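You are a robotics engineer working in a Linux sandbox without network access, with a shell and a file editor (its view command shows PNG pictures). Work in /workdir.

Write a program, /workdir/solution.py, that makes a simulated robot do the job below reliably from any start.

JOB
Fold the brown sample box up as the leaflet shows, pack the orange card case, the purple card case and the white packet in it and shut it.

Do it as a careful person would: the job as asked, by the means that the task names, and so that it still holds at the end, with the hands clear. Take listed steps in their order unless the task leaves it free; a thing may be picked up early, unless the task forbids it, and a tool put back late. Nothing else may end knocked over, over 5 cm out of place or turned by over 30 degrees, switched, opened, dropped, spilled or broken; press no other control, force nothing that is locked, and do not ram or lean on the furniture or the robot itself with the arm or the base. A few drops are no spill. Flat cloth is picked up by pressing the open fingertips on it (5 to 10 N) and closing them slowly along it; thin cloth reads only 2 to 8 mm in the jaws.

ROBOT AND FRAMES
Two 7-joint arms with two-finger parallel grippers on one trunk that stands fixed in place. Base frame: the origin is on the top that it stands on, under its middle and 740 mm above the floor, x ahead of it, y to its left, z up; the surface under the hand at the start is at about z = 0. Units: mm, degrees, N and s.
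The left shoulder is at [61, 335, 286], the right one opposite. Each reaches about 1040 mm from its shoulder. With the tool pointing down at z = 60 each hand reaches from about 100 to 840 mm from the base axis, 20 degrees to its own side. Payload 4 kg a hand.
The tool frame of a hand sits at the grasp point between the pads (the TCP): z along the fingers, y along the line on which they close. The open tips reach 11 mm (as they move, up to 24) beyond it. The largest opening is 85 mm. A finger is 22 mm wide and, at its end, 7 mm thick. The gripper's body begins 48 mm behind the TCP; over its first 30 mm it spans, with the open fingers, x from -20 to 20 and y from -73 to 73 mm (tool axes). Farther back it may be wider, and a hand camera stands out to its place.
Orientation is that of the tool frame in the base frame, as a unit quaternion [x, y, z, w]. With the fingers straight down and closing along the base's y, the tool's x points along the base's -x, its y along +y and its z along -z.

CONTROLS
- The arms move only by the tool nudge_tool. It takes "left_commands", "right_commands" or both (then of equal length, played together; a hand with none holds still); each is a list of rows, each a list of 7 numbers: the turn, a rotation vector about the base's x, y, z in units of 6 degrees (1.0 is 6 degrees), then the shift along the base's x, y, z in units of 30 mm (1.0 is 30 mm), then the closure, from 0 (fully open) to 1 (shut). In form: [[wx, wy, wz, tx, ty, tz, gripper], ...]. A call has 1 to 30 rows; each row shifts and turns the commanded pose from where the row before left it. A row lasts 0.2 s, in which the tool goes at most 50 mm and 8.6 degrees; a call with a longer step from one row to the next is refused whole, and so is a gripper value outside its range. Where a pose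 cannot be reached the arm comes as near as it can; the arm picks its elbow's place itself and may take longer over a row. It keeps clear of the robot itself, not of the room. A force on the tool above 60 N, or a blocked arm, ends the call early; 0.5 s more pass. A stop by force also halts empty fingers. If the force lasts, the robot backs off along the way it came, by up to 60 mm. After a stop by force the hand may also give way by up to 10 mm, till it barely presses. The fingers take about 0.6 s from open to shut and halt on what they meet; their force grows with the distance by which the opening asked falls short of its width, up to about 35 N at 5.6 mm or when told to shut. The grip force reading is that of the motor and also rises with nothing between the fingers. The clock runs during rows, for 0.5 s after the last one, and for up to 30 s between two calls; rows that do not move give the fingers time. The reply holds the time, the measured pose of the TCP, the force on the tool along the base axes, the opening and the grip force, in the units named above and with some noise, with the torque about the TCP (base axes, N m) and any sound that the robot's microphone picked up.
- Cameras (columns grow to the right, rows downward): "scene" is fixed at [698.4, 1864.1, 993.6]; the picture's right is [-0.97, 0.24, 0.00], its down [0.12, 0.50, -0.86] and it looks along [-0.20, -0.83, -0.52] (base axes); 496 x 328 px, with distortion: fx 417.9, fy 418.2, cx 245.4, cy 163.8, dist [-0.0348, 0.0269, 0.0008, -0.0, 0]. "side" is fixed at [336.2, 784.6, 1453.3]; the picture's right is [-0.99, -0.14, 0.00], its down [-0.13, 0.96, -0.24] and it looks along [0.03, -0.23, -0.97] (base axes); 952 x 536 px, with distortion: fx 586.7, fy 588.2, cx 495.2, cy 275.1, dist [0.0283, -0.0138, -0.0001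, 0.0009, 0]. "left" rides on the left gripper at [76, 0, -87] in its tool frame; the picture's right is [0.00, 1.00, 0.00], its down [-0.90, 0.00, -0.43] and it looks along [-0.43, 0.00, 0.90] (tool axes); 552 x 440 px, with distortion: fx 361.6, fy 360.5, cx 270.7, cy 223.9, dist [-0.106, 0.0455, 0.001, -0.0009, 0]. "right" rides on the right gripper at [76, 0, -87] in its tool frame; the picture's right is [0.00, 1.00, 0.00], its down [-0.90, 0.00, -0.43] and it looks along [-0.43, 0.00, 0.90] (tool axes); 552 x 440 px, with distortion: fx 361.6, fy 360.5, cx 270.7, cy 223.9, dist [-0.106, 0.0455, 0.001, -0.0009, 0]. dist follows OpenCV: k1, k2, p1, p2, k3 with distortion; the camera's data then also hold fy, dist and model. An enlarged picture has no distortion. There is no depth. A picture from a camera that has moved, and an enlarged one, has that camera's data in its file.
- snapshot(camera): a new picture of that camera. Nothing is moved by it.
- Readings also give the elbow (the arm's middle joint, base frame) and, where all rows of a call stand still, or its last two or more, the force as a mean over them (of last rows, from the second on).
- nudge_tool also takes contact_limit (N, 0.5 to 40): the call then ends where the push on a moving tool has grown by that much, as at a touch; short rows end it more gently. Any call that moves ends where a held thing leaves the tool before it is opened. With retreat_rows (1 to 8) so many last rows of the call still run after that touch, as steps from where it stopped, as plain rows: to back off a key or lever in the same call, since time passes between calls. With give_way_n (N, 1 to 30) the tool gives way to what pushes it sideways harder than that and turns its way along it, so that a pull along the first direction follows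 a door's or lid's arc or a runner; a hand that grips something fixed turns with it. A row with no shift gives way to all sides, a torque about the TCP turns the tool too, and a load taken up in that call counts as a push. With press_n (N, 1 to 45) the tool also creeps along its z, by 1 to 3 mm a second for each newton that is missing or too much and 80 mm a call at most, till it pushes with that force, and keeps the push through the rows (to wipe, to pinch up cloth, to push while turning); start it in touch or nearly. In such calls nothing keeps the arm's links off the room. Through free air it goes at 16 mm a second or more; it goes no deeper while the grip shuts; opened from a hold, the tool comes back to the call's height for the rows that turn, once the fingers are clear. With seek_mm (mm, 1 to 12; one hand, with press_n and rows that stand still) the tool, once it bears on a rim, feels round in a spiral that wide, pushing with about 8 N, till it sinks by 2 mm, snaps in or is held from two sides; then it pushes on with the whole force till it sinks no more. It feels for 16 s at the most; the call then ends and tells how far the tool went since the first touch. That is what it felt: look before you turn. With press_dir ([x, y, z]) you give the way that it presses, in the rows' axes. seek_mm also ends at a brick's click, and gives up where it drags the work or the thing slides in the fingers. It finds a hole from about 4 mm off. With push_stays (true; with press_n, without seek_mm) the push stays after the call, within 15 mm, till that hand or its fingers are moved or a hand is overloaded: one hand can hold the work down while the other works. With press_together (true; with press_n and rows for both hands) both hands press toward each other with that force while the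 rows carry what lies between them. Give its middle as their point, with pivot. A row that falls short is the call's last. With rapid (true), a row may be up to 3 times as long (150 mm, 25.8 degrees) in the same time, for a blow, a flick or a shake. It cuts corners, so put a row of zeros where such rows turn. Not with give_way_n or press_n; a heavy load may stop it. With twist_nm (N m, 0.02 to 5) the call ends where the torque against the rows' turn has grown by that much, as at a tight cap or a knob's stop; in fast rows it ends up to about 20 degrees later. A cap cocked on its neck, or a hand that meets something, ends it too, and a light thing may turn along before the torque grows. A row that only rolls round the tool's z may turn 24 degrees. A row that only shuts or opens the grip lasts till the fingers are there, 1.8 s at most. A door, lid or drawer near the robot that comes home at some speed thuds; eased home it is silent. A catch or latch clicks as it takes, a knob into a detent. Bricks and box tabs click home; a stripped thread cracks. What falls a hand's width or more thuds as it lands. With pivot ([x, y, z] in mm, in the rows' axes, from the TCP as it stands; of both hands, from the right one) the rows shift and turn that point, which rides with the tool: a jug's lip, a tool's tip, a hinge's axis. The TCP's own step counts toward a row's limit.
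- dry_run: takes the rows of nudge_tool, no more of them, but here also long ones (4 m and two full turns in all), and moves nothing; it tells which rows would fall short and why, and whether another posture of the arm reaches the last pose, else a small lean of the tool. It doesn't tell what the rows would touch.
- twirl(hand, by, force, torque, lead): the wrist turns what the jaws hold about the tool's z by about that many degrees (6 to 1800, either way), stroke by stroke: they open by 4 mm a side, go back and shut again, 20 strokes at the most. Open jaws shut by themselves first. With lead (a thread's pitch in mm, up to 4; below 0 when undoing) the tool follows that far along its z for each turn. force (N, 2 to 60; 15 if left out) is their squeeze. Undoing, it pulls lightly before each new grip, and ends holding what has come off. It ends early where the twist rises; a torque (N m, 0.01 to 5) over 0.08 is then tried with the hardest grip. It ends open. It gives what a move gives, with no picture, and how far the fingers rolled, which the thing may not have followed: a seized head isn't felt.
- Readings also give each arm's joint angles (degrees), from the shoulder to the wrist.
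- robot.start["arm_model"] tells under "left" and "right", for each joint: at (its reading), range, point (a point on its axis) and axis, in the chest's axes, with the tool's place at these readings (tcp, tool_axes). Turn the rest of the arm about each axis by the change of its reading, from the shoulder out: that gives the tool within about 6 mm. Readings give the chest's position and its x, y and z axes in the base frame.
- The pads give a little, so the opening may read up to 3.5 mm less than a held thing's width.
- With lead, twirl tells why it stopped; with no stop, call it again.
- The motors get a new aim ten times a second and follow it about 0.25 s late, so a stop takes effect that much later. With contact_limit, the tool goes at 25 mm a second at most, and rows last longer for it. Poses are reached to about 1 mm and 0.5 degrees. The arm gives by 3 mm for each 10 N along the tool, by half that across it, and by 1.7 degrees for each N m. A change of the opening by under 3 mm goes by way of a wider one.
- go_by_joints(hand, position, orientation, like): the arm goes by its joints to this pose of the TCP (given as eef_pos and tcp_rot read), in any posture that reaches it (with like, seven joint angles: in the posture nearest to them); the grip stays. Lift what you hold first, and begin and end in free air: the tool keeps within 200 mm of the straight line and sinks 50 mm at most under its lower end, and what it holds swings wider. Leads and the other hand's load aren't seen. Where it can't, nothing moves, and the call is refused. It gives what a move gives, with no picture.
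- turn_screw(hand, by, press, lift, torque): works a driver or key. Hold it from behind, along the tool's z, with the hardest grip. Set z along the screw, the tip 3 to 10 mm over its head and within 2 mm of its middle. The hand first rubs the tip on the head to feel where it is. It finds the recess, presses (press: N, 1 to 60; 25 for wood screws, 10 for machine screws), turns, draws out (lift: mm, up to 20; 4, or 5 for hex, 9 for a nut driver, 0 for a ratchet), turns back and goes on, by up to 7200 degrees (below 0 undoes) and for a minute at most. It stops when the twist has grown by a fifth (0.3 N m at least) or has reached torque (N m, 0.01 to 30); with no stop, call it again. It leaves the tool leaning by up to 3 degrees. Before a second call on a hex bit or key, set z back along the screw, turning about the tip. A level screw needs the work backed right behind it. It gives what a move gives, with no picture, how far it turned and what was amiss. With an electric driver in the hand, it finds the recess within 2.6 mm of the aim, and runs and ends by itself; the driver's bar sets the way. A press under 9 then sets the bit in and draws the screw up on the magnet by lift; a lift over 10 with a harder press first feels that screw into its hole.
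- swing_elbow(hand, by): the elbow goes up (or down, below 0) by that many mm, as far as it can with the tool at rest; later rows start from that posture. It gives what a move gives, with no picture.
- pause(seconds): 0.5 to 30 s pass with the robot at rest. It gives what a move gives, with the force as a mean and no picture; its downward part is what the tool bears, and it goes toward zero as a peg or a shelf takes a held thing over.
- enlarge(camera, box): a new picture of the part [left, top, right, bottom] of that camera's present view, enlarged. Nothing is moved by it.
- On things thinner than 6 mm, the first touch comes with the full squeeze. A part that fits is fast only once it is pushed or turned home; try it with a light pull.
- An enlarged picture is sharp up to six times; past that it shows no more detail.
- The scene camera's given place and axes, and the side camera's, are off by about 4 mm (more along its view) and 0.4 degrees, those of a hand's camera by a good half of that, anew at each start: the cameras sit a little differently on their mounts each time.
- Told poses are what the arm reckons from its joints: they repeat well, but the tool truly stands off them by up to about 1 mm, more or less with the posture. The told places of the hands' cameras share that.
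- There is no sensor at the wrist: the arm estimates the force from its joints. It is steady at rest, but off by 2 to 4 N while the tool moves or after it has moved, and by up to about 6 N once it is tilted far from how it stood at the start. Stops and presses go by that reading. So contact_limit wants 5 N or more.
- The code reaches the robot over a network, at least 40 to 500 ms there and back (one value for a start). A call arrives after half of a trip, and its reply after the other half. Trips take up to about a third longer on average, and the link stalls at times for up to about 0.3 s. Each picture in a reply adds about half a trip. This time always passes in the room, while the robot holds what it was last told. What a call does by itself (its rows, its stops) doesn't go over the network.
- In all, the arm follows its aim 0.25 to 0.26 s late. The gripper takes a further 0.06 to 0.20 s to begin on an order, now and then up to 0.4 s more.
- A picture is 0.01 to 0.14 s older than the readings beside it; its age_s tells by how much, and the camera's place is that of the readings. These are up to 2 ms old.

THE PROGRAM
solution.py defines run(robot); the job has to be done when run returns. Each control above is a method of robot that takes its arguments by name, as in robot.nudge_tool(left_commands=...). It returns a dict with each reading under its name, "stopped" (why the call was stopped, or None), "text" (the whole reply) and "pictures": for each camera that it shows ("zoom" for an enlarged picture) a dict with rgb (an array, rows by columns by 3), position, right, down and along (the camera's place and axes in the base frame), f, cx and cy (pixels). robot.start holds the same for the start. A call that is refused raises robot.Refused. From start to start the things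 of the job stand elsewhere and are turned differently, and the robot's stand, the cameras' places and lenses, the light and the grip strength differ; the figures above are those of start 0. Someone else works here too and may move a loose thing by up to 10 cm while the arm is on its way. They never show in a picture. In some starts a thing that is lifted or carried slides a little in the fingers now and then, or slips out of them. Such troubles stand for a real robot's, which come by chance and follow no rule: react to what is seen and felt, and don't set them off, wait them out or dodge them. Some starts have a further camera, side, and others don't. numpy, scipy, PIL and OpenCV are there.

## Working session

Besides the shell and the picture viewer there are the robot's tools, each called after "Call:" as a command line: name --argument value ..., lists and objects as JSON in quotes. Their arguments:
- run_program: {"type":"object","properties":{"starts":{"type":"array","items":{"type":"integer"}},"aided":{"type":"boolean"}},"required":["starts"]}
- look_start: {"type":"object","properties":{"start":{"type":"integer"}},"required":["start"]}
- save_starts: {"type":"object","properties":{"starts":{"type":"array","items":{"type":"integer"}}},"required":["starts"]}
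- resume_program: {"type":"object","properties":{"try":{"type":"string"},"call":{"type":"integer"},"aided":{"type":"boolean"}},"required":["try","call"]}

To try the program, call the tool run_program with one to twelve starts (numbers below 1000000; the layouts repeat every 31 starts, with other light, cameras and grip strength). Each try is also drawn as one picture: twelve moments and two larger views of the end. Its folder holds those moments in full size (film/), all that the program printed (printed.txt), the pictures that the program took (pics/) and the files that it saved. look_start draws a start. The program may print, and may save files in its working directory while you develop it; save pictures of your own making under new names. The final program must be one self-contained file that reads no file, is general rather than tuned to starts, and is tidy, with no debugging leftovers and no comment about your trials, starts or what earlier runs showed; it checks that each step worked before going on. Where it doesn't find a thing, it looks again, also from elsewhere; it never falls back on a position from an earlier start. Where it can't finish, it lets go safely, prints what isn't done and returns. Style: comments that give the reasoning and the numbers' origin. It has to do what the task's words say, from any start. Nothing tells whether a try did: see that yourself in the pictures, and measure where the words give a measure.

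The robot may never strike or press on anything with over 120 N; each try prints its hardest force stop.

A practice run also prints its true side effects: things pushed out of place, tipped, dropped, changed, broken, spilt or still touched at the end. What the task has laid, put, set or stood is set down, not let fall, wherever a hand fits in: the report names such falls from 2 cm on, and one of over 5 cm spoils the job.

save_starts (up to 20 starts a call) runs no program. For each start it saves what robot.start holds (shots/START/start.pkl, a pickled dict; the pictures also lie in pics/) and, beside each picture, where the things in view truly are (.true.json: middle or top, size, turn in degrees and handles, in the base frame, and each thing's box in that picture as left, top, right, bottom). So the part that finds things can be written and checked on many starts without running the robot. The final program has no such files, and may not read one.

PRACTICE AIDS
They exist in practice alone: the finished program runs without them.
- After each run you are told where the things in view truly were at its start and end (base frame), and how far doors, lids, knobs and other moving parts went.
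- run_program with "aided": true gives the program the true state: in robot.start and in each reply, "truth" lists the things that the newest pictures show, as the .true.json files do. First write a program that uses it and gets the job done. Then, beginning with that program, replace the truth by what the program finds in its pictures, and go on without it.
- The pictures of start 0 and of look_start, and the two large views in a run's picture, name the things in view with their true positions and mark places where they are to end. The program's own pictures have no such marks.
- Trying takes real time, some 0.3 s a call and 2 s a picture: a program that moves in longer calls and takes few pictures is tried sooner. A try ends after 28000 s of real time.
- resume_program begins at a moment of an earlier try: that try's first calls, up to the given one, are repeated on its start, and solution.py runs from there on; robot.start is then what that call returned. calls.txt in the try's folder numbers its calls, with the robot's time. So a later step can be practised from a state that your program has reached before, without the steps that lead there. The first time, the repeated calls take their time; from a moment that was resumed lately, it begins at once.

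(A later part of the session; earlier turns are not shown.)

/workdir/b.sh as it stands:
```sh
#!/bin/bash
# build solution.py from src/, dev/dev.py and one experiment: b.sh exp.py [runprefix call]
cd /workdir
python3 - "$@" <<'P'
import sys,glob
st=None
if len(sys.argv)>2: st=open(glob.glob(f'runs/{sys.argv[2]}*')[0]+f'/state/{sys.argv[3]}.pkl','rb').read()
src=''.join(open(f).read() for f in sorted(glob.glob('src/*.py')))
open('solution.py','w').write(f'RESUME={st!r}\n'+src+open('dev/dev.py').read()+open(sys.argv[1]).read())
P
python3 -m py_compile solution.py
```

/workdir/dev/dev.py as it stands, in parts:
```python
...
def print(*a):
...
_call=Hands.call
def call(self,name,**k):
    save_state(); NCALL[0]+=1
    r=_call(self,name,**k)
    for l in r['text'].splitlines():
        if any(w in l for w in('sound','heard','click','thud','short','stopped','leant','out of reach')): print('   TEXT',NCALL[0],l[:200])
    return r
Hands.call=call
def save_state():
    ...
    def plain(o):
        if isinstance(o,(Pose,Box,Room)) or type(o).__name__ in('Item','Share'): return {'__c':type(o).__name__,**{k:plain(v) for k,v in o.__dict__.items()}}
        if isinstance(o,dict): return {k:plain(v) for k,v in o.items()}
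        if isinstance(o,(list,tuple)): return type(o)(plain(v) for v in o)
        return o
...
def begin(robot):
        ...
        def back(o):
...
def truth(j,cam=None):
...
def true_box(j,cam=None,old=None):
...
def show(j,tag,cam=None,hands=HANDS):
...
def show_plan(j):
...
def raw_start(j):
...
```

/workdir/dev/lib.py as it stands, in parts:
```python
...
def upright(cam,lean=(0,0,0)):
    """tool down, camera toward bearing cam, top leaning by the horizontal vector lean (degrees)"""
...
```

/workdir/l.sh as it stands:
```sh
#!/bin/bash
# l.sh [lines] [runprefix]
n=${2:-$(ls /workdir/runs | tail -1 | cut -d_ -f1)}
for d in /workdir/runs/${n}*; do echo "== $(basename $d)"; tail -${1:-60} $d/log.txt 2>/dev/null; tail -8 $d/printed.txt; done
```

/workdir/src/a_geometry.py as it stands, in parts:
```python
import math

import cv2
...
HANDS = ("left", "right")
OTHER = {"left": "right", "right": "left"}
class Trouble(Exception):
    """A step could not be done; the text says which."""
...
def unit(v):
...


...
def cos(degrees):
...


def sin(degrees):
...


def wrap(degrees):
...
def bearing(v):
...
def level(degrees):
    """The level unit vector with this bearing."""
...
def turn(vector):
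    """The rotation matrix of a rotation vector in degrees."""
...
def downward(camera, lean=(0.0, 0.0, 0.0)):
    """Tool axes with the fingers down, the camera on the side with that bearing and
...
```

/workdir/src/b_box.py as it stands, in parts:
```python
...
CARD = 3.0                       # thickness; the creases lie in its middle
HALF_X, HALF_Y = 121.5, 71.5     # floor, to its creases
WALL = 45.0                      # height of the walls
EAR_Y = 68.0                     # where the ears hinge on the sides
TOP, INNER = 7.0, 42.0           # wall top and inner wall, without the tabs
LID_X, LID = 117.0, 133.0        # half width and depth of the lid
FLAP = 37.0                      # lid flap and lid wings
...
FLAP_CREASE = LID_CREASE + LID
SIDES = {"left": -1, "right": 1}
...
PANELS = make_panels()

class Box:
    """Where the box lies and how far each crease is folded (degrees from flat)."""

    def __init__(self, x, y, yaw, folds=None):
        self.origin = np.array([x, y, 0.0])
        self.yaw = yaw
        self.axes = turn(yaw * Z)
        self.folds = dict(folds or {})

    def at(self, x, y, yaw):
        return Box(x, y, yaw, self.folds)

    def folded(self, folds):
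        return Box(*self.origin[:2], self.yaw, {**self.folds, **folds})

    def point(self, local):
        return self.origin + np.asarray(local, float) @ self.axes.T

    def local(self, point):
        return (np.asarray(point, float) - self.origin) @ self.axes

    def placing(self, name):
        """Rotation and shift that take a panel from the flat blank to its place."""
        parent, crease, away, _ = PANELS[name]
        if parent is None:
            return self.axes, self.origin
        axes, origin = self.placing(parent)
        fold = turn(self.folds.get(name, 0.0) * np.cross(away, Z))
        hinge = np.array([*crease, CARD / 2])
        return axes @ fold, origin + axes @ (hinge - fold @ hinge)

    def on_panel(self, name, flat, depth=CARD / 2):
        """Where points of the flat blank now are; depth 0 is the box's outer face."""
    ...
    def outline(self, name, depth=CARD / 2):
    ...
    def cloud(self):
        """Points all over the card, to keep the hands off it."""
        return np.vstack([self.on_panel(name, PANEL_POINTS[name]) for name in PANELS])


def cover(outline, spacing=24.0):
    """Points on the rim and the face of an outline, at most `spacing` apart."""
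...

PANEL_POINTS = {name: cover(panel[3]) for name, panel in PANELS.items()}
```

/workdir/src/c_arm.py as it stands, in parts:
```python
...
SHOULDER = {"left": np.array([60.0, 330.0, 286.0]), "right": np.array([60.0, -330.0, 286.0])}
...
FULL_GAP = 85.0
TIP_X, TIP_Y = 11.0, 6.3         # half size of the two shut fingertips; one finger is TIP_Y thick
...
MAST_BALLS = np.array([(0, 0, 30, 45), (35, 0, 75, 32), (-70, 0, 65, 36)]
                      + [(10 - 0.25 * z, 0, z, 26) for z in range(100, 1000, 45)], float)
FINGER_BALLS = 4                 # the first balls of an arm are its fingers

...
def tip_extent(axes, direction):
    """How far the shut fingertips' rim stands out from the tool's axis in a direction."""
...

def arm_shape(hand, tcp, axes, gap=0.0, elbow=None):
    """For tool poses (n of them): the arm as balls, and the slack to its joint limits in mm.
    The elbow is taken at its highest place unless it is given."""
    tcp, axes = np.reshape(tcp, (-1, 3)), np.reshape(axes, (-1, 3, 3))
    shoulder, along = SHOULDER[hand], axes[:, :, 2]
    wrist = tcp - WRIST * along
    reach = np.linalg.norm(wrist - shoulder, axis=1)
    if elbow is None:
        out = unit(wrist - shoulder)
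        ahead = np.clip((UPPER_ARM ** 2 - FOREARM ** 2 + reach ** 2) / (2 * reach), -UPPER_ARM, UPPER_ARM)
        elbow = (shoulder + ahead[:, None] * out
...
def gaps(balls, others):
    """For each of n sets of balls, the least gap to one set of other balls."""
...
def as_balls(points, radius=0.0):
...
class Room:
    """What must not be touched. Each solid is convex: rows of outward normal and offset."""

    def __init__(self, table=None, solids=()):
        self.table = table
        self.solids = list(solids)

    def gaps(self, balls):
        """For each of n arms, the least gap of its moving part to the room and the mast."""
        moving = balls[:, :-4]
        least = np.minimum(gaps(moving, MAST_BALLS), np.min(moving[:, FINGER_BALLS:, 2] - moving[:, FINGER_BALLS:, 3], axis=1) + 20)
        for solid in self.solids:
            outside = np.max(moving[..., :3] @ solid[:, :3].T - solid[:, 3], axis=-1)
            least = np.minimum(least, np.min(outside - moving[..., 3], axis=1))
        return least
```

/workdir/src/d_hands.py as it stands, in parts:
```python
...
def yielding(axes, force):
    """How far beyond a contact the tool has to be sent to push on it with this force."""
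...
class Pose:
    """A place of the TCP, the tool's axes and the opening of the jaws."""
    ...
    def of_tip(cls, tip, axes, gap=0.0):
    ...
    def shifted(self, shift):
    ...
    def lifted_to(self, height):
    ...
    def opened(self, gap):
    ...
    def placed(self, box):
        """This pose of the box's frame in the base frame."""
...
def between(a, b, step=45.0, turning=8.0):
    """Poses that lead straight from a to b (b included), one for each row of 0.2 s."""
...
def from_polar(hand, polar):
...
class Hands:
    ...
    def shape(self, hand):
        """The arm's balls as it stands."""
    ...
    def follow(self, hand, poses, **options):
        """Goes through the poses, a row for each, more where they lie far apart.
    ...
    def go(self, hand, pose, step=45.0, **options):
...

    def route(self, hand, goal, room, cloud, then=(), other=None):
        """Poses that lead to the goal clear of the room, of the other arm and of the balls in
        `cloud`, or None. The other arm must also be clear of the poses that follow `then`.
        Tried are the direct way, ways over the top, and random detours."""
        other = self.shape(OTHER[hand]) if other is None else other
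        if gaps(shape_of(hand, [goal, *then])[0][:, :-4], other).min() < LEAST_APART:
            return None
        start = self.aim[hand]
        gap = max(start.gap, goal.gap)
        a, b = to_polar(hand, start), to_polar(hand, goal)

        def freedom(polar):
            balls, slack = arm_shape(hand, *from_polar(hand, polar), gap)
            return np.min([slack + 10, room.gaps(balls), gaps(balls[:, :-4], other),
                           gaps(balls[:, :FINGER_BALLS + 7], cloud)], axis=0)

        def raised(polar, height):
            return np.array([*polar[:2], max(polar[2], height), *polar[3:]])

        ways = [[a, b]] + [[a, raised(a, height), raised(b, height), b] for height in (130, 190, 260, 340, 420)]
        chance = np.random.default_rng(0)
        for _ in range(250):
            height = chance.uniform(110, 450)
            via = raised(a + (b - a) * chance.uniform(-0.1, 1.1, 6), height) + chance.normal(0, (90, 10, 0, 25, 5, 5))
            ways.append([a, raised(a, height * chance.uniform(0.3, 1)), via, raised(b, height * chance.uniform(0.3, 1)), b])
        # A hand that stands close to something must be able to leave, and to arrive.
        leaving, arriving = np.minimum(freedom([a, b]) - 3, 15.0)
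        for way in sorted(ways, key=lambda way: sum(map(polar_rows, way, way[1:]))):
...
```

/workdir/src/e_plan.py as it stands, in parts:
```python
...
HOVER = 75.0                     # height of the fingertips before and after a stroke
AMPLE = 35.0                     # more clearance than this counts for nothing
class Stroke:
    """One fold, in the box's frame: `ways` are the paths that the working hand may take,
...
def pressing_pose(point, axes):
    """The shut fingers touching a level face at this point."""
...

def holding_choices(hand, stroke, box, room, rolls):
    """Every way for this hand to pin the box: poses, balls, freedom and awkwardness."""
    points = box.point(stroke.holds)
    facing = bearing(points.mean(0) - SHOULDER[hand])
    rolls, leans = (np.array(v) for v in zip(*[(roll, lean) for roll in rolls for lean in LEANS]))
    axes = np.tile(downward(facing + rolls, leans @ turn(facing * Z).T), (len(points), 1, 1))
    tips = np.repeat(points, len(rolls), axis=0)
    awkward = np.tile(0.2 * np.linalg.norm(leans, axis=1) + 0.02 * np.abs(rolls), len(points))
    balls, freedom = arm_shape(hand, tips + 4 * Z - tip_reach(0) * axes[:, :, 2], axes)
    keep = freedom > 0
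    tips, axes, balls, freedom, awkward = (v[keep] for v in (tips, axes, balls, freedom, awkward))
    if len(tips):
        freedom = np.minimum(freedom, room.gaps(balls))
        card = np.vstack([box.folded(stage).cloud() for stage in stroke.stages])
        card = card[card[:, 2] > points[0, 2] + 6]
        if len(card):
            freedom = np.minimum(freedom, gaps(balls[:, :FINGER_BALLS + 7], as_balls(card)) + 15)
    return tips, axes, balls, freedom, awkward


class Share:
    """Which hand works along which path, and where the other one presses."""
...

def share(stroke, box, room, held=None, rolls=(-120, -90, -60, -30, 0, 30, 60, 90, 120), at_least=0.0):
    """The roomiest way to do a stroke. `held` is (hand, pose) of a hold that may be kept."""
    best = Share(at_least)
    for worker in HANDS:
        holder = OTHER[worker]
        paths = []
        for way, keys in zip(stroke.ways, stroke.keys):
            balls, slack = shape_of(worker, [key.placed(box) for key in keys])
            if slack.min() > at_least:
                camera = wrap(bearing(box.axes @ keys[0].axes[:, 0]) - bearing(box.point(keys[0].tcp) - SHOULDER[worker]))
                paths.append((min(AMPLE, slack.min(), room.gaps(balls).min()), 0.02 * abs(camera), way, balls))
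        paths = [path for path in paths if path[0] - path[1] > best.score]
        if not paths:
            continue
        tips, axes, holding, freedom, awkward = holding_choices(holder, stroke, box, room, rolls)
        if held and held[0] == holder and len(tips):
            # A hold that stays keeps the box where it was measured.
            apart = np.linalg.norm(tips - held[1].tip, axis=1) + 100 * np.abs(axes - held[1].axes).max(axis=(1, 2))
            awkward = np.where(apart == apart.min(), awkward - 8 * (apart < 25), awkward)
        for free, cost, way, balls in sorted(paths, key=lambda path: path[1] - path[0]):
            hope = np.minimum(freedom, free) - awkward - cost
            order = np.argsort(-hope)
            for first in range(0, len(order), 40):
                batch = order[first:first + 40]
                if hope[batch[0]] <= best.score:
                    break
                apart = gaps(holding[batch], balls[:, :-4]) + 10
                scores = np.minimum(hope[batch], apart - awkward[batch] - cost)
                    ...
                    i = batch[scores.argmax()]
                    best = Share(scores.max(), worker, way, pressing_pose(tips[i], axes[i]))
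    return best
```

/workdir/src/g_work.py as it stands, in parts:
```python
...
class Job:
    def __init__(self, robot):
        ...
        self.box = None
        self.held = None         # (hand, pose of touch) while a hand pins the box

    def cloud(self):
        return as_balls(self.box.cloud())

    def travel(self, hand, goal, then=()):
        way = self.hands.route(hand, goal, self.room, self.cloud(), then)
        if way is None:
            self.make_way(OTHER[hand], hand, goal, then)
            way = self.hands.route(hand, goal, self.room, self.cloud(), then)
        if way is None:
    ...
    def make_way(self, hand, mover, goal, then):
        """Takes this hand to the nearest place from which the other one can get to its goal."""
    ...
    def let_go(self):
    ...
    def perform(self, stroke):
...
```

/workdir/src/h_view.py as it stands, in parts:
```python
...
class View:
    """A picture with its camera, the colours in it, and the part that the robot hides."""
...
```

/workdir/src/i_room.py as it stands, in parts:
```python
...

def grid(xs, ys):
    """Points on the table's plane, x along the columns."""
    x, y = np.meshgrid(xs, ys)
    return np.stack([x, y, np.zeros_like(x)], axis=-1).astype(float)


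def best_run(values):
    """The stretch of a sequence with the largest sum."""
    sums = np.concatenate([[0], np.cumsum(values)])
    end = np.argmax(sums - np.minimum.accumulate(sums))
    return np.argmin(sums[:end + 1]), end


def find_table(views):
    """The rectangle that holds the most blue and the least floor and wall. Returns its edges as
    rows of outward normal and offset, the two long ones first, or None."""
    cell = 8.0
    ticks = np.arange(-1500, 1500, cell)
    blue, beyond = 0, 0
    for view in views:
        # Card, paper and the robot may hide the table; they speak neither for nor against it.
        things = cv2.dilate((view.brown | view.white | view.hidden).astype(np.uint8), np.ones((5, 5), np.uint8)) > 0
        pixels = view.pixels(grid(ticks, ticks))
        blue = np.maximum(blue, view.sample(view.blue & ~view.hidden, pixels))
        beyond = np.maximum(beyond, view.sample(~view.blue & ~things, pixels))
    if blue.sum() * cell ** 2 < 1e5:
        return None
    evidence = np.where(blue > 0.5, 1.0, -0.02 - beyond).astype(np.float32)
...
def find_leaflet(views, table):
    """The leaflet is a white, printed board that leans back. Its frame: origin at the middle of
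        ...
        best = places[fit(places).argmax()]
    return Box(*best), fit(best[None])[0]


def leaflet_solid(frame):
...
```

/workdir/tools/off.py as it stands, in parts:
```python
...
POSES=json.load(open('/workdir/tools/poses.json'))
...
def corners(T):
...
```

```bash
cd /workdir && python3 - <<'E'
import re
def sub(f,a,b,n=1):
    s=open(f).read(); assert a in s,(f,a); open(f,'w').write(s.replace(a,b,n))
open('src/a_geometry.py','a').write('''

def grid(xs, ys):
    """Points on the table's plane, x along the columns."""
    x, y = np.meshgrid(xs, ys)
    return np.stack([x, y, np.zeros_like(x)], axis=-1).astype(float)


def outside(points, solid):
    """How far points lie outside a convex solid, which is rows of outward normal and offset."""
    return np.max(points[..., :3] @ solid[:, :3].T - solid[:, 3], axis=-1)


class Frame:
    """The place and turn of a thing that lies level."""

    def __init__(self, x, y, yaw, z=0.0):
        self.origin = np.array([x, y, z], float)
        self.yaw = yaw
        self.axes = turn(yaw * Z)

    def point(self, local):
        return self.origin + np.asarray(local, float) @ self.axes.T

    def local(self, point):
        return (np.asarray(point, float) - self.origin) @ self.axes
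''')
sub('src/i_room.py','''def grid(xs, ys):
    """Points on the table's plane, x along the columns."""
    x, y = np.meshgrid(xs, ys)
    return np.stack([x, y, np.zeros_like(x)], axis=-1).astype(float)


''','')
sub('src/i_room.py','return Box(*best), fit','return Frame(*best), fit')
sub('src/b_box.py','''class Box:
    """Where the box lies and how far each crease is folded (degrees from flat)."""

    def __init__(self, x, y, yaw, folds=None):
        self.origin = np.array([x, y, 0.0])
        self.yaw = yaw
        self.axes = turn(yaw * Z)
        self.folds = dict(folds or {})
''','''class Box(Frame):
    """Where the box lies and how far each crease is folded (degrees from flat)."""

    def __init__(self, x, y, yaw, folds=None):
        super().__init__(x, y, yaw)
        self.folds = {**dict.fromkeys(PANELS, 0.0), **(folds or {})}
''')
sub('src/b_box.py','''    def point(self, local):
        return self.origin + np.asarray(local, float) @ self.axes.T

    def local(self, point):
        return (np.asarray(point, float) - self.origin) @ self.axes

''','')
sub('src/b_box.py','self.folds.get(name, 0.0)','self.folds[name]')
sub('src/b_box.py','''        return np.vstack([self.on_panel(name, PANEL_POINTS[name]) for name in PANELS])
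''','''        return self.point(folded_points(tuple(self.folds.items())))


@functools.lru_cache(maxsize=500)
def folded_points(folds):
    box = Box(0, 0, 0, dict(folds))
    return np.vstack([box.on_panel(name, cover(panel[3])) for name, panel in PANELS.items()])
''')
sub('src/b_box.py','''PANEL_POINTS = {name: cover(panel[3]) for name, panel in PANELS.items()}
''','''# Width, length and height of what is packed.
SIZES = {"orange card case": (59, 99, 18), "purple card case": (59, 99, 18), "white packet": (44, 66, 20)}


class Item(Frame):
    """A thing to pack: origin under its middle, x along its width."""

    def __init__(self, name, x, y, yaw, z=0.0):
        super().__init__(x, y, yaw, z)
        self.name, self.size = name, np.array(SIZES[name], float)

    def balls(self):
        half = (self.size - self.size[2]) / 2
        spots = grid(np.linspace(-half[0], half[0], 3), np.linspace(-half[1], half[1], 5)).reshape(-1, 3)
        return as_balls(self.point(spots + self.size[2] / 2 * Z), 0.7 * self.size[2])
''')
sub('src/a_geometry.py','import math\n','import functools\nimport math\n')
# arm
sub('src/c_arm.py','''def arm_shape(hand, tcp, axes, gap=0.0, elbow=None):
    """For tool poses (n of them): the arm as balls, and the slack to its joint limits in mm.
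    The elbow is taken at its highest place unless it is given."""''','''def arm_shape(hand, tcp, axes, gap=0.0, elbow=None):
    """For tool poses (n of them): the arm as balls, and the slack to its joint limits in mm.
    The elbow is taken at its highest place unless it is given."""''')
sub('src/c_arm.py','''    """What must not be touched. Each solid is convex: rows of outward normal and offset."""''','''    """The table's outline, and the convex solids that must not be touched."""''')
sub('src/c_arm.py','''            outside = np.max(moving[..., :3] @ solid[:, :3].T - solid[:, 3], axis=-1)
            least = np.minimum(least, np.min(outside - moving[..., 3], axis=1))
        return least
''','''            least = np.minimum(least, np.min(outside(moving, solid) - moving[..., 3], axis=1))
        return least

    def floor_gaps(self, points):
        """How far points on the table are from what stands on it."""
        feet = [np.linalg.norm(points[..., :2] - foot[:2], axis=-1) - foot[2] for foot in FEET]
        return np.min(feet + [outside(points * (1, 1, 0), solid) for solid in self.solids], axis=0)
''')
sub('src/c_arm.py','FINGER_BALLS = 4 ','''FEET = [(60, 330, 50), (60, -330, 50), (15, 0, 55), (-60, 0, 45)]      # of the arms and the mast
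FINGER_BALLS = 4 ''')
# route with load
sub('src/d_hands.py','def route(self, hand, goal, room, cloud, then=(), other=None):','def route(self, hand, goal, room, cloud, then=(), other=None, load=None):')
sub('src/d_hands.py','''        Tried are the direct way, ways over the top, and random detours."""''','''        `load` are the balls of a held thing in the tool's frame.
        Tried are the direct way, ways over the top, and random detours."""''')
sub('src/d_hands.py','''            balls, slack = arm_shape(hand, *from_polar(hand, polar), gap)
            return''','''            tcp, axes = from_polar(hand, polar)
            balls, slack = arm_shape(hand, tcp, axes, gap)
            if load is not None:
                held = np.concatenate([tcp[:, None] + load[:, :3] @ axes.transpose(0, 2, 1), np.tile(load[:, 3:], (len(tcp), 1, 1))], axis=2)
                slack = np.min([slack, gaps(held, cloud), room.floor_gaps(held).min(axis=1) + np.maximum(tcp[:, 2] - 300, 0) - 20], axis=0)
            return''')
sub('src/d_hands.py','for height in (130, 190, 260, 340, 420)]','for height in (60, 95, 130, 190, 260, 340, 420)]')
E
cat > src/f_strokes.py <<'E'


# ---------------------------------------------------------------- the folding strokes (box frame)

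def facing_pose(point, facing, axes):
    """The upright shut fingers, touching this point with the rim that looks along `facing`."""
    return Pose.of_tip(point - tip_extent(axes, facing) * facing, axes)


def linked(corners):
    """A path through (pose, mm per row) pairs."""
    way = [corners[0][0]]
    for pose, step in corners[1:]:
        way += between(way[-1], pose, step)
    return way


def prising_way(hinge, away, length, push, axes):
    """Raises a panel that lies flat to 45 degrees. No finger gets under it, so the fingertip
    stands on the table, pushes on the cut edge along the panel and lifts it by friction."""
    def at(angle, force):
        radial = cos(angle) * away + sin(angle) * Z
        edge = hinge + length * radial + sin(angle) * away - 0.6 * Z
        return facing_pose(edge + yielding(axes, -force * radial), -away, axes)

    beside = at(0, 0).shifted(7 * away)
    way = linked([(beside.lifted_to(HOVER), 0), (beside.lifted_to(12), 32), (beside, 5), (beside, 5), (at(0, push), 4)])
    return way + [way[-1]] + [at(angle, push) for angle in range(5, 46, 5)]


def raising_way(hinge, away, length, axes, overlap=13.0):
    """Lets the prised panel fall back to about 16 degrees, meets its edge again with the side
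    of the fingers, `overlap` mm above their tips, and pushes it upright."""
    def at(angle, force):
        edge = hinge + length * cos(angle) * away + CARD / 2 * away + max(1.0, length * sin(angle) - overlap) * Z
        return facing_pose(edge + yielding(axes, -force * away), -away, axes)

    clear = at(14, 0).shifted(5 * away)
    high = clear.lifted_to(length * sin(35))
    return (between(high.shifted(-8 * away), high, 8) + between(high, clear, 14) + [clear]
            + [at(angle, 5) for angle in (20, 26, 32, 39, 46, 54, 62, 71, 80, 90)])


def overfolding_way(hinge, away, radius, end, force, axes):
    """Presses a standing panel on inward to `end` degrees, then lets it come back."""
    def at(angle, push):
        outward = sin(angle) * away - cos(angle) * Z
        face = hinge + CARD / 2 * (Z + outward) + radius * (cos(angle) * away + sin(angle) * Z)
        return facing_pose(face + yielding(axes, -push * outward), -away, axes)

    way = [at(angle, force) for angle in np.linspace(98, end, round((end - 90) / 8))]
    way += [way[-1]] * 2 + [at(angle, 0) for angle in np.arange(end - 20, 60, -20)]
    return way + between(way[-1], way[-1].shifted(6 * away).lifted_to(HOVER), 30)


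def square_tools(away):
    """Upright tools that meet an edge with a flat face of the fingers."""
    return [downward(bearing(away) + quarter) for quarter in (0, 90, 180, 270)]


def flap_way(hinge, away, length, push, end, axes):
    radius = length - 13
    return (prising_way(hinge, away, length, push, axes) + raising_way(hinge, away, length, axes)
            + overfolding_way(hinge, away, radius, end, 3.5, axes))


def side_stroke(side, folds):
    """A crease springs back to 0.63 * (furthest angle - 15 degrees), so the side goes to 137
    and rests at 77. Further in, its ears would be bent outward on the flat walls."""
    s = SIDES[side]
    ways = [flap_way(np.array([s * HALF_X, 0, 0]), s * X, WALL, 15, 137, axes) for axes in square_tools(s * X)]
    holds = [(s * x, y, CARD) for x in (-55, -20, 15) for y in (-25, 0, 25)]
    return Stroke(side + " side", ways, holds, [{side + " side": angle} for angle in (90, 137)])


def ear_stroke(side, end, folds):
    """The fingers sweep round the ear's crease, which leans with the side, to 160 degrees."""
    s, e = SIDES[side], {"front": -1, "back": 1}[end]
    name = f"{side} {end} ear"
    lean = folds[side + " side"]
    height = 16.0

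    def way(axes):
        def at(angle):
            box = Box(0, 0, 0, {side + " side": lean, name: angle})
            low, top = box.on_panel(name, [(s * 125, e * (EAR_Y + 34)), (s * 164.7, e * (EAR_Y + 34))], 0)
            low = low + (top - low) * np.clip((height - low[2]) / (top[2] - low[2]), 0, 1)
            outward = unit(-box.placing(name)[0][:, 2] * (1, 1, 0))
            touched = max(low, top, key=lambda point: point @ outward)
            return facing_pose(touched * (1, 1, 0) + height * Z, -outward, axes)

        beside = at(0).shifted(s * 12 * X)
        path = linked([(beside.lifted_to(HOVER), 0), (beside, 25), (beside, 8), (at(0), 8)])
        path += [at(angle) for angle in range(10, 161, 10)] + [at(160)] * 2 + [at(angle) for angle in (135, 110, 85, 65)]
        return path + between(path[-1], path[-1].lifted_to(HOVER), 30)

    holds = [(s * x, -e * y, CARD) for x in (-70, -35, 0) for y in (-25, 5, 35)]
    holds += [(x, y, CARD) for x in (-60, 0, 60) for y in (95, 160)]
    return Stroke(name, [way(downward(camera)) for camera in range(0, 360, 45)], holds, [{name: 90}], press=18)


def front_wall_stroke(folds):
    """Front wall, wall top and inner wall go up as one panel, by the edge between the tabs."""
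    length = WALL + TOP + INNER
    ways = []
    for x in (-30, 0, 30):
        for axes in square_tools(-Y):
            hinge = np.array([x, -HALF_Y, 0])
            way = prising_way(hinge, -Y, length, 11, axes) + raising_way(hinge, -Y, length, axes)
            way += [way[-1]] * 2 + way[-3:-7:-2]
            ways.append(way + between(way[-1], way[-1].shifted(-25 * Y).lifted_to(HOVER + 25), 20))
    holds = [(x, y, CARD) for x in (-35, 0, 35) for y in (15, 35)]
    return Stroke("front wall", ways, holds, [{"front wall": 90}])


def rolling_way(x, axes):
    """Open jaws roll the inner wall over the ears. The inner finger first pushes the panel up and
    over with its back, then presses it down while the outer one backs the front wall, and last
    the jaws shut on the double wall, which takes the tabs into their slots."""
    def of_inner_pad(y, z, gap):
        return Pose.of_tip(np.array([x, y - gap / 2, z]), axes, gap)

    def raising(angle):
        return of_inner_pad(-HALF_Y - 94 * cos(angle) - TIP_Y, 94 * sin(angle) - 13, 48)

    def rolling(angle):
        radius = np.interp(angle, (0, 90, 91), (34, 40, 34))
        y = -HALF_Y + TOP / 2 + radius * sin(angle) - 5 * cos(angle) - TIP_Y * (angle <= 90)
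        z = WALL + CARD / 2 + radius * cos(angle) + np.interp(angle, (0, 90, 180), (0, 1, 0))
        outer = -HALF_Y - CARD / 2 - np.interp(angle, (90, 110, 140), (5, 3, 0))
        return of_inner_pad(y, z, y - outer if angle > 90 else 48)

    start = raising(22).shifted(-12 * Y)
    way = linked([(start.lifted_to(HOVER + 20), 0), (start, 25), (raising(30), 10)])
    way += [raising(angle) for angle in range(38, 91, 8)] + [rolling(angle) for angle in range(0, 177, 8)]
    shut = Pose(rolling(180).tcp, axes, 0)
    return way + [shut] * 4 + [shut.opened(30)] * 2 + between(shut.opened(30), shut.opened(30).lifted_to(HOVER), 30)


def roll_stroke(folds):
    ways = [rolling_way(x, downward(camera)) for x in (-25, 0, 25) for camera in (0, 180)]
    holds = [(x, y, CARD) for x in (-60, -30, 0, 30, 60) for y in (15, 35)]
    return Stroke("inner wall", ways, holds, [{"front wall": 90}])


def back_wall_stroke(folds):
    length = WALL + LID + FLAP
    ways = []
    for x in (-40, 0, 40):
        for axes in square_tools(Y):
            hinge = np.array([x, HALF_Y, 0])
            way = prising_way(hinge, Y, length, 7, axes) + raising_way(hinge, Y, length, axes)
            ways.append(way + [way[-1]] * 2 + way[-2:-8:-1])
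    holds = [(x, y, CARD) for x in (-35, 0, 35) for y in (-25, 0)]
    return Stroke("back wall", ways, holds, [{"back wall": 90}])


def wing_stroke(side, folds):
    s = SIDES[side]
    ways = [flap_way(np.array([s * LID_X, 197, 0]), s * X, FLAP, 15, 170, axes) for axes in square_tools(s * X)]
    holds = [(s * x, y, CARD) for x in (-55, -20, 15) for y in (170, 195, 220)]
    return Stroke(side + " lid wing", ways, holds, [{side + " lid wing": 90}])


def flap_stroke(folds):
    ways = [flap_way(np.array([x, FLAP_CREASE, 0]), Y, FLAP, 20, 176, axes) for x in (-30, 0, 30) for axes in square_tools(Y)]
    holds = [(x, y, CARD) for x in (-50, -25, 0, 25, 50) for y in (135, 160)]
    return Stroke("lid flap", ways, holds, [{"lid flap": 90}])


def closing_stroke(folds):
    ways = []
    for axes in square_tools(Y):
        way = raising_way(np.array([0, HALF_Y, 0]), Y, WALL + LID, axes)
        way += [facing_pose(np.array([0, HALF_Y - 115 * cos(a), WALL + 115 * sin(a) + 3]), -Y, axes) for a in range(90, -1, -8)]
        ways.append(way)
    holds = [(x, -68, WALL + CARD) for x in (-100, -60, 60, 100)]
    return Stroke("lid", ways, holds, [{"back wall": 90}], press=10)


# The leaflet's steps: the stroke, and the folds that it is expected to leave.
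STEPS = (
    [(functools.partial(side_stroke, side), {side + " side": 67}) for side in SIDES]
    + [(functools.partial(ear_stroke, side, "front"), {side + " front ear": 85}) for side in SIDES]
    + [(front_wall_stroke, {"front wall": 45}),
       (roll_stroke, dict.fromkeys(("front wall", "wall top", "inner wall", "left side", "right side", "left front ear", "right front ear"), 90))]
    + [(functools.partial(ear_stroke, side, "back"), {side + " back ear": 85}) for side in SIDES]
    + [(back_wall_stroke, {"back wall": 10})]
    + [(functools.partial(wing_stroke, side), {side + " lid wing": 95}) for side in SIDES]
    + [(flap_stroke, {"lid flap": 100}), (closing_stroke, {"back wall": 90, "lid": 90})])
E
cat > src/f_tmove.py <<'E'


# ---------------------------------------------------------------- where to put things

ROOMY = 12.0                     # a stroke with this score leaves enough margin for the arms' sway
BLANK = Box(0, 0, 0).cloud()     # the flat blank: the fingers work all round it
BLANK_MIDDLE = np.array([0.0, 60.0, 0.0])


def tipped_tools(leans):
    """Tools that close along a frame's x and lean in the plane of their pads."""
    return [(downward(camera, lean * Y), 0.3 * abs(lean)) for camera in (90, -90) for lean in leans]


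def best_grip(hand, grips, frames, room, gap):
    """Of grips (pose in a thing's frame, awkwardness), the roomiest for a thing that takes all
    these frames in turn. Returns its score and the grip."""
    tcp = np.array([[frame.point(grip.tcp) for frame in frames] for grip, _ in grips])
    axes = np.array([[frame.axes @ grip.axes for frame in frames] for grip, _ in grips])
    balls, slack = arm_shape(hand, tcp, axes, gap)
    slack = slack.reshape(len(grips), -1).min(axis=1)
    if slack.max() < 0:
        return slack.max(), None
    free = np.minimum(np.minimum(slack, AMPLE), room.gaps(balls).reshape(len(grips), -1).min(axis=1))
    scores = np.where(free > 0, free - np.array([awkward for _, awkward in grips]) * np.minimum(free / AMPLE + 0.1, 1), free)
    return scores.max(), grips[scores.argmax()][0]


def wall_grips(box):
    """The pads on a standing side, low enough to hold it and with the knuckles above it."""
    return [(Pose.of_tip(np.array([s * HALF_X, y, 16.0]), axes), awkward + 0.03 * abs(y))
            for side, s in SIDES.items() if box.folds[side + " side"] > 40
            for y in (-30, 0, 30) for axes, awkward in tipped_tools((0, -18, 18, -32, 32))]


def item_grips(item):
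    return [(Pose.of_tip((5 + tip_extent(axes, Z)) * Z, axes, item.size[0]), awkward)
            for axes, awkward in tipped_tools((0, -15, 15, -30, 30))]


def sliding(box, target, bow, count):
    """The box's places on its way to the target; its middle swings aside by the vector `bow`."""
    start, end = box.point(BLANK_MIDDLE), target.point(BLANK_MIDDLE)
    places = []
    for t in np.linspace(0, 1, count + 1):
        yaw = box.yaw + wrap(target.yaw - box.yaw) * t
        middle = start + (end - start) * t + bow * sin(180 * t)
        places.append(box.at(*(middle - turn(yaw * Z) @ BLANK_MIDDLE)[:2], yaw))
    return places


def slide_plan(box, target, room):
    """How to slide the box there by a side: (hand, grip, bow), or None."""
    grips = wall_grips(box)
    for bow in [0 * X] + [size * level(side) for size in (40, 90) for side in range(0, 360, 45)] if grips else []:
        places = sliding(box, target, bow, 8)
        clear = np.array([room.floor_gaps(place.cloud()).min() for place in places])
        inside = -outside(np.array([place.point(BLANK_MIDDLE) for place in places]), room.table)
        if np.all(clear >= np.minimum(clear[0] - 3, 20) + (clear[0] < 0) * np.linspace(0, -clear[0], 9)) and inside.min() > min(inside[0] - 1, 100):
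            score, grip, hand = max(((*best_grip(hand, grips, places, room, 40), hand) for hand in HANDS), key=lambda plan: plan[0])
            return (hand, grip, bow) if score > 3 else None
    return None


def distance_to(points, frames):
    """How far points are from the flat blank in any of these frames."""
    return gaps(as_balls(points * (1, 1, 0))[:, None], as_balls(np.vstack([frame.point(BLANK) for frame in frames])))


def in_the_way(item, frames, margin):
    return distance_to(item.balls()[:, :3], frames).min() < margin + 10


def work_place(box, upcoming, room, items):
    """Where the most of the upcoming (stroke, folds) can be done one after the other.
    Returns the box there and the plan to slide it, or None."""
    chance = np.random.default_rng(1)
    floor = np.vstack([Box(0, 0, 0).outline(name) for name in ("floor", "lid")])
    places = []
    for x, y, yaw in chance.uniform((120, -480, -125), (700, 480, 125), (25000, 3)):
        place = box.at(x, y, wrap(box.yaw + yaw))
        if outside(place.point(floor), room.table).max() < -12 and outside(place.point(BLANK), room.table).max() < 12:
            if room.floor_gaps(place.point(BLANK)).min() > 25:
                cost = np.linalg.norm(place.origin - box.origin) / 60 + abs(yaw) / 20 + 2 * sum(in_the_way(item, [place], 45) for item in items)
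                places.append((cost, place))
        if len(places) == 500:
            break
    best, found = 0.0, None
    for cost, place in sorted(places, key=lambda entry: entry[0]):
        def worth(count, least):
            return 100 * count + min(least, 2 * ROOMY) - cost if least >= ROOMY else min(count, 1) * least

        count, least, plan = 0, AMPLE, None
        for stroke, folds in upcoming:
            if worth(len(upcoming), least) <= best:
                break
            score = share(stroke, place.folded(folds), room, enough=2 * ROOMY).score
            if score < ROOMY and (count or score <= best):
                break
            plan = plan or slide_plan(box, place, room)
            if plan is None:
                break
            count, least = count + 1, min(least, score)
            if worth(count, least) > best:
                best, found = worth(count, least), (place, plan)
    return found


def parking_place(item, hand, room, frames, others):
    """A free spot to which this hand can take an item, clear of the blank in all the frames.
    Returns a score, the item there and the grip."""
    spots = grid(np.arange(-100, 900, 35), np.arange(-900, 901, 35)).reshape(-1, 3)
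    reach = np.linalg.norm((spots - SHOULDER[hand])[:, :2], axis=1)
    spots = spots[(outside(spots, room.table) < -75) & (room.floor_gaps(spots) > 100) & (reach > 300) & (reach < 690)]
    if not len(spots):
        return -1, None, None
    free = distance_to(spots, frames) - 105
    for other in others:
        free = np.minimum(free, np.linalg.norm(spots - other.origin, axis=1) - 125)
    spots = spots[free > 0]
    for spot in spots[np.argsort(np.linalg.norm(spots - item.origin, axis=1))][:60]:
        swing = bearing(spot - SHOULDER[hand]) - bearing(item.origin - SHOULDER[hand])
        for twist in (0, -45, 45):
            parked = Item(item.name, *spot[:2], item.yaw + swing + twist)
            score, grip = best_grip(hand, item_grips(item), [item, parked], room, FULL_GAP)
            if score > ROOMY / 2:
                return score - np.linalg.norm(spot - item.origin) / 30 + 100, parked, grip
    return -1, None, None
E
python3 - <<'E'
def sub(f,a,b,n=1):
    s=open(f).read(); assert a in s,(f,a); open(f,'w').write(s.replace(a,b,n))
f='/workdir/src/e_plan.py'
sub(f,'''def share(stroke, box, room, held=None, rolls=(-120, -90, -60, -30, 0, 30, 60, 90, 120), at_least=0.0):
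    """The roomiest way to do a stroke. `held` is (hand, pose) of a hold that may be kept."""
    best = Share(at_least)''','''def share(stroke, box, room, held=None, enough=math.inf):
    """The roomiest way to do a stroke, or the first one that scores `enough`.
    `held` is (hand, pose) of a hold that may be kept."""
    best = Share(0.0)''')
sub(f,'slack.min() > at_least','slack.min() > 0')
sub(f,'holding_choices(holder, stroke, box, room, rolls)','holding_choices(holder, stroke, box, room)')
sub(f,'def holding_choices(hand, stroke, box, room, rolls):','def holding_choices(hand, stroke, box, room):')
sub(f,'for roll in rolls for lean','for roll in range(-120, 121, 30) for lean')
sub(f,'''pressing_pose(tips[i], axes[i]))
''','''pressing_pose(tips[i], axes[i]))
                    if best.score >= enough:
                        return best
''')
f='/workdir/src/g_work.py'
sub(f,'''        self.held = None         # (hand''','''        self.items = {}
        self.held = None         # (hand''')
sub(f,'''    def cloud(self):
        return as_balls(self.box.cloud())

    def travel(self, hand, goal, then=()):
        way = self.hands.route(hand, goal, self.room, self.cloud(), then)
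        if way is None:
            self.make_way(OTHER[hand], hand, goal, then)
            way = self.hands.route(hand, goal, self.room, self.cloud(), then)''','''    def cloud(self):
        return np.vstack([as_balls(self.box.cloud())] + [item.balls() for item in self.items.values()])

    def travel(self, hand, goal, then=(), load=None):
        way = self.hands.route(hand, goal, self.room, self.cloud(), then, load=load)
        if way is None:
            self.make_way(OTHER[hand], hand, goal, then)
            way = self.hands.route(hand, goal, self.room, self.cloud(), then, load=load)''')
open(f,'a').write('''
    def carry(self, item, hand, grip, target, opening):
        """Picks an item up and sets it down as `target`; the jaws open by `opening` there."""
        self.let_go()
        hands = self.hands
        take, give = grip.placed(item), grip.placed(target)
        wide = take.opened(min(FULL_GAP, item.size[0] + 24))
        self.travel(hand, wide.lifted_to(45), [wide, give])
        hands.follow(hand, linked([(hands.aim[hand], 0), (wide.lifted_to(20), 25), (wide, 10), (wide, 10)])[1:] + [take.opened(0)] * 4)
        del self.items[item.name]
        load = as_balls((item.balls()[:, :3] - take.tcp) @ take.axes, 10)
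        hands.go(hand, take.opened(0).shifted(22 * Z), 10)
        self.travel(hand, give.opened(0).shifted((22 if target.origin[2] == 0 else 60) * Z), [give], load)
        hands.follow(hand, linked([(hands.aim[hand], 0), (give.opened(0).shifted(6 * Z), 20), (give.opened(0), 3)])[1:])
        free = give.opened(item.size[0] + opening)
        hands.follow(hand, [free] * 3 + between(free, free.lifted_to(HOVER), 20))
        self.items[item.name] = target

    def clear_away(self, item, frames):
        others = [other for other in self.items.values() if other is not item]
        (score, parked, grip), hand = max(((parking_place(item, hand, self.room, frames, others), hand) for hand in HANDS), key=lambda plan: plan[0][0])
        if parked is None:
            raise Trouble(f"no free spot for the {item.name}")
        self.carry(item, hand, grip, parked, 16)

    def move_box(self, upcoming):
        """Slides the box by a side to where the hands have room for the upcoming strokes."""
        found = work_place(self.box, upcoming, self.room, list(self.items.values()))
        if found is None:
            raise Trouble(f"no place on the table has room to fold the {upcoming[0][0].name}")
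        target, (hand, grip, bow) = found
        count = math.ceil(max(np.linalg.norm(target.origin - self.box.origin) / 14, abs(wrap(target.yaw - self.box.yaw)) / 3))
        places = sliding(self.box, target, bow, count)
        for item in list(self.items.values()):
            if in_the_way(item, places[::3], 10) or in_the_way(item, [target], 45):
                self.clear_away(item, places[::3] + [target])
        self.let_go()
        way = [grip.placed(place) for place in places]
        wide = way[0].opened(56).shifted(8 * np.sign(grip.tcp[0]) * self.box.axes[:, 0])
        self.travel(hand, wide.lifted_to(HOVER), way)
        self.hands.follow(hand, between(wide.lifted_to(HOVER), wide, 20) + between(wide, way[0].opened(0), 1.5) + [way[0]] * 2)
        self.hands.follow(hand, way + [way[-1]])
        wide = way[-1].opened(56).shifted(8 * np.sign(grip.tcp[0]) * target.axes[:, 0])
        self.hands.follow(hand, between(way[-1], wide, 2) + between(wide, wide.lifted_to(HOVER), 20))
        self.box = target
''')
f='/workdir/dev/dev.py'
sub(f,"isinstance(o,(Pose,Box,Room))","isinstance(o,(Pose,Frame,Room))")
sub(f,"    r=_call(self,name,**k)\n","""    r=_call(self,name,**k)
    if 'left_elbow' in r:
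        with open('elbows.txt','a') as f:
            for h in HANDS: builtins.print(h,*r[h+'_eef_pos'],*r[h+'_tcp_rot'],*r[h+'_elbow'],*r[h+'_joint angles'],file=f)
""")
open(f,'a').write('''def true_items(j):
    for k,t in truth(j).items():
        if k in SIZES: j.items[k]=Item(k,*t['centre'][:2],t['yaw'],3.*(t['foot_top_z'][0]>2))
def true_start(j):
    H=j.hands; balls=np.vstack([H.shape(h) for h in HANDS]+[MAST_BALLS])
    V=[View(H.robot.start['pictures'][c],balls) for c in('scene','side') if c in H.robot.start['pictures']]
    T=find_table(V); F,q=find_leaflet(V,T); wall=max(T[:2],key=lambda e:e[:3]@F.axes[:,1])
    j.room=Room(T,[-wall[None]+(0,0,0,10),leaflet_solid(F)])
    j.box=true_box(j); true_items(j); raw_start(j)
def upcoming(j,first):
    folds=dict(j.box.folds); L=[]
    for make,after in STEPS[first:]:
        L.append((make(folds),dict(folds))); folds.update(after)
    return L
def step(j,i,cam='side'):
    k=STEPS[i][0](j.box.folds)
    r=j.perform(k); show_plan(j); show(j,f'{k.name} {r}',cam); j.box=true_box(j,None,j.box.folded(STEPS[i][1]))
''')
E
cat > dev/e13.py <<'E'
def run(robot):
    j=begin(robot); true_start(j); H=j.hands
    for g in (70,55,40,25,10,0):
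        H.follow('left',[H.aim['left'].opened(g)]*2); print(g,H.reply['left_finger_gap'])
    step(j,0); t=time.time(); j.move_box(upcoming(j,1)); print('target',j.box.origin,j.box.yaw,time.time()-t)
    show(j,'moved','side'); j.box=true_box(j,None,j.box)
    print([int(share(k,j.box.folded(f),j.room).score) for k,f in upcoming(j,1)])
    for i in range(1,5): step(j,i)
E
cat > tmp/t5.py <<'E'
from t3b import *
for n in map(int,sys.argv[1:]):
    room=room_of(n); B=Box(*POSES[str(n)]); items=[Item(k,*c,y) for k,(c,y) in R[n][4].items()]
    sc=[share(STEPS[i][0](B.folds),B,room).score for i in(0,1)]; first=int(np.argmax(sc))
    B=B.folded(STEPS[first][1]); order=[1-first]+list(range(2,len(STEPS))); out=f'{n} first {first} {np.round(sc)}'
    while order:
        folds=dict(B.folds); U=[]
        for i in order: U.append((STEPS[i][0](folds),dict(folds))); folds.update(STEPS[i][1])
        s=share(U[0][0],B,room).score
        if s<ROOMY or 'move' not in out:
            t=time.time(); f=work_place(B,U,room,items)
            if f is None: out+=' NO PLACE'; break
            out+=f"\n   move {f[0].origin[:2].round()} {f[0].yaw:.0f} by {f[1][0]} ({time.time()-t:.0f}s)"
            P=sliding(B,f[0],f[1][2],8)
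            for it in list(items):
                if in_the_way(it,P,10) or in_the_way(it,[f[0]],45):
                    p=max((parking_place(it,h,room,P,[o for o in items if o is not it]) for h in HANDS),key=lambda p:p[0])
                    out+=' park' if p[1] else ' NOPARK'
                    if p[1]: items[items.index(it)]=p[1]
            B=f[0]; s=share(U[0][0],B,room).score
        out+=' %d'%s; B=B.folded(STEPS[order.pop(0)][1])
    print(out,flush=True)
E
cat > tmp/t3b.py <<'E'
import sys; sys.path.insert(0,'/workdir/tools')
from off import *
R=pickle.load(open('/workdir/tmp/rooms.pkl','rb'))
def room_of(n):
    T,wall,leaf,_,it=R[n]
    return Room(T,[-wall[None]+(0,0,0,10),leaf])
E
cd tmp; export OMP_NUM_THREADS=1; (timeout 500 python3 t5.py 26 1 7 12 > o1 2>&1 &  timeout 500 python3 t5.py 4 0 15 3 > o2 2>&1; wait); cat o1 o2
```

```text
26 first 0 [34. 32.]
   move [307.  23.] -131 by left (98s) park park park 30 29 30 31 29 34 29 29 16 13 12 31
1 first 0 [33.  0.]
   move [473. 475.] 112 by left (17s) park park park 28 31 31 29 27 29 26
   move [290. 423.] -149 by left (9s) 12 16 16 12
   move [370. 478.] -107 by left (4s) 26
7 first 1 [ 5. 32.]
   move [284. -91.] -2 by right (45s) NOPARK park park 34 27 32 16 14 24 34 19 17 16
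   move [ 311. -172.] -6 by left (30s) NOPARK 12 30
12 first 0 [32.  0.]
   move [ 411. -185.] -135 by right (28s) park park NOPARK 8 34 31 31 30 34 24 30
   move [ 352. -164.] -129 by left (26s) 14 15 12 29
4 first 0 [30.  2.]
   move [ 449. -308.] 23 by left (44s) park park park 31 19 34 31 30 22 34 21 12 17 12
   move [ 386. -239.] 26 by right (1s) 28
0 first 0 [32. 11.]
   move [429. 361.] -21 by left (17s) park park park 31 15 31 30 15 20 30 28
   move [327. 330.] -97 by left (8s) park 16 16 12 16
15 first 1 [ 0. 29.]
   move [533. 258.] -49 by left (21s) park park 29 15 34 33 29 31 31 24
   move [382. 259.] -89 by left (9s) 16 16 12 29
3 first 1 [31. 32.]
   move [ 325. -135.] -125 by left (41s) park park 32 34 29 31 31 33 14 29 17 17 12 30
```

```bash
cd /workdir && python3 - <<'E'
def sub(f,a,b,n=1):
    s=open(f).read(); assert a in s,(f,a); open(f,'w').write(s.replace(a,b,n))
sub('src/f_strokes.py','[(back_wall_stroke, {"back wall": 10})]','[(back_wall_stroke, {"back wall": 0})]')
E
cat >> dev/dev.py <<'E'
def run(robot):
    import traceback
    try: main(robot)
    except Exception: print(traceback.format_exc()[-900:])
E
sed -i 's/^def run(robot)/def main(robot)/' dev/e1[0-3].py; ./b.sh dev/e13.py
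```

```text
(no output)
```

Call:
run_program --starts '[26]' --aided true

```text
start 26: the program ran to its end; ended at 67 s after 20 calls; force stops 0; side effects: sample orange is still touched; picture: runs/023_start26/film.png
truly, at the start (base frame, mm): brown sample box middle [218.0, 77.0, 2.0], turned 172.0 degrees; orange card case middle [474.0, -4.0, 9.0], turned -36.0 degrees; brown sample box inside top [218.0, 75.0, 3.0], turned 172.0 degrees; purple card case middle [364.0, -264.0, 9.0], turned -152.0 degrees; white packet middle [483.0, -217.0, 10.0], turned -101.0 degrees; brown sample box left front ear middle [374.0, 152.0, 2.0], turned to -0.0 degrees (shut 90.0, open 0.0); brown sample box left side middle [361.0, 56.0, 2.0], turned to 0.0 degrees (shut 90.0, open 0.0); brown sample box left back ear middle [347.0, -36.0, 2.0], turned to 0.0 degrees (shut 90.0, open 0.0); brown sample box front wall middle [231.0, 170.0, 2.0], turned to -0.0 degrees (shut 90.0, open 0.0); brown sample box wall top middle [235.0, 196.0, 2.0], turned to -0.0 degrees (shut 90.0, open 0.0); brown sample box inner wall middle [239.0, 221.0, 2.0], turned to -0.0 degrees (shut 90.0, open 0.0); brown sample box left lid wing middle [324.0, -127.0, 2.0], turned to 0.0 degrees (shut 90.0, open 0.0); brown sample box back wall middle [204.0, -16.0, 2.0], turned to -0.0 degrees (shut 90.0, open 0.0); brown sample box lid flap middle [179.0, -188.0, 2.0], turned to 0.0 degrees (shut 90.0, open 0.0); brown sample box lid middle [191.0, -104.0, 2.0], turned to -0.0 degrees (shut 90.0, open 0.0); brown sample box right front ear middle [89.0, 194.0, 2.0], turned to -0.0 degrees (shut 90.0, open 0.0)
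truly, at the end (base frame, mm): brown sample box middle [215.0, 79.0, 2.0], turned 171.0 degrees; orange card case middle [475.0, -5.0, 31.0], turned -36.0 degrees; purple card case middle [364.0, -264.0, 9.0], turned -152.0 degrees; white packet middle [483.0, -217.0, 10.0], turned -101.0 degrees; brown sample box left side middle [345.0, 58.0, 22.0], turned to 64.5 degrees (shut 90.0, open 0.0); brown sample box left back ear middle [331.0, -34.0, 22.0], turned to 0.1 degrees (shut 90.0, open 0.0); brown sample box left front ear middle [360.0, 154.0, 22.0], turned to 0.0 degrees (shut 90.0, open 0.0); brown sample box left lid wing middle [319.0, -126.0, 2.0], turned to 0.0 degrees (shut 90.0, open 0.0); brown sample box inner wall middle [238.0, 222.0, 2.0], turned to -0.0 degrees (shut 90.0, open 0.0); brown sample box wall top middle [234.0, 197.0, 2.0], turned to -0.0 degrees (shut 90.0, open 0.0); brown sample box front wall middle [230.0, 172.0, 2.0], turned to 0.0 degrees (shut 90.0, open 0.0); brown sample box back wall middle [201.0, -14.0, 2.0], turned to 0.0 degrees (shut 90.0, open 0.0); brown sample box lid middle [187.0, -102.0, 2.0], turned to -0.0 degrees (shut 90.0, open 0.0); brown sample box right front ear middle [88.0, 196.0, 2.0], turned to 0.0 degrees (shut 90.0, open 0.0); brown sample box lid flap middle [174.0, -186.0, 2.0], turned to -0.0 degrees (shut 90.0, open 0.0); brown sample box right side middle [73.0, 101.0, 2.0], turned to 0.1 degrees (shut 90.0, open 0.0)
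truly, parts that move: brown sample box left front ear turns from 90 (shut) to 0 (open) degrees: -0 at the start, -0 to -0 on the way, 0 at the end; brown sample box left side turns from 90 (shut) to 0 (open) degrees: 0 at the start, 0 to 64.5 on the way, 64.5 at the end; brown sample box left back ear turns from 90 (shut) to 0 (open) degrees: 0 at the start, 0 to 0.1 on the way, 0.1 at the end; brown sample box front wall turns from 90 (shut) to 0 (open) degrees: -0 at the start, -0 to -0 on the way, 0 at the end; brown sample box wall top turns from 90 (shut) to 0 (open) degrees: -0 at the start, -0 to -0 on the way, -0 at the end; brown sample box inner wall turns from 90 (shut) to 0 (open) degrees: -0 at the start, -0 to -0 on the way, -0 at the end; brown sample box left lid wing turns from 90 (shut) to 0 (open) degrees: 0 at the start, 0 to 0 on the way, 0 at the end; brown sample box back wall turns from 90 (shut) to 0 (open) degrees: -0 at the start, -0 to -0 on the way, 0 at the end
```

```bash
cd /workdir && ./l.sh
```

```text
== 023_start26
70 70.4
55 55.2
40 40.5
25 25.3
10 10.3
0 0.0
   plan 34 worker left cam -180 hold [55.0, -25.0, 3.0] roll -5 lean [0.0, 0.0]
[15] left side None t=40 box [215.0, 78.6] y171.2 LS=64 | l [-147.5, -0.4, 74.6] f[0, -1, 0] | r [56.6, -27.4, 2.9] f[2, 6, 24]
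load)
    ~~~~~~~~~~~^^^^^^^^^^^^^^^^^^^^^^^^^^^^^^^^^^^^^^^^^^^^^^^^^^^^^^^^^^^^^^^^^^^^^^^^^^^^^^^^^^^^^^^
  File "solution.py", line 906, in travel
    way = self.hands.route(hand, goal, self.room, self.cloud(), then, load=load)
  File "solution.py", line 466, in route
    leaving, arriving = np.minimum(freedom([a, b]) - 3, 15.0)
                                   ~~~~~~~^^^^^^^^
  File "solution.py", line 452, in freedom
    slack = np.min([slack, gaps(held, cloud), room.floor_gaps(held).min(axis=1) + np.maximum(tcp[:, 2] - 300, 0) - 20], axis=0)
                                              ~~~~~~~~~~~~~~~^^^^^^
  File "solution.py", line 309, in floor_gaps
    return np.min(feet + [outside(points * (1, 1, 0), solid) for solid in self.solids], axis=0)
                                  ~~~~~~~^~~~~~~~~~~
ValueError: operands could not be broadcast together with shapes (2,15,4) (3,) 
```

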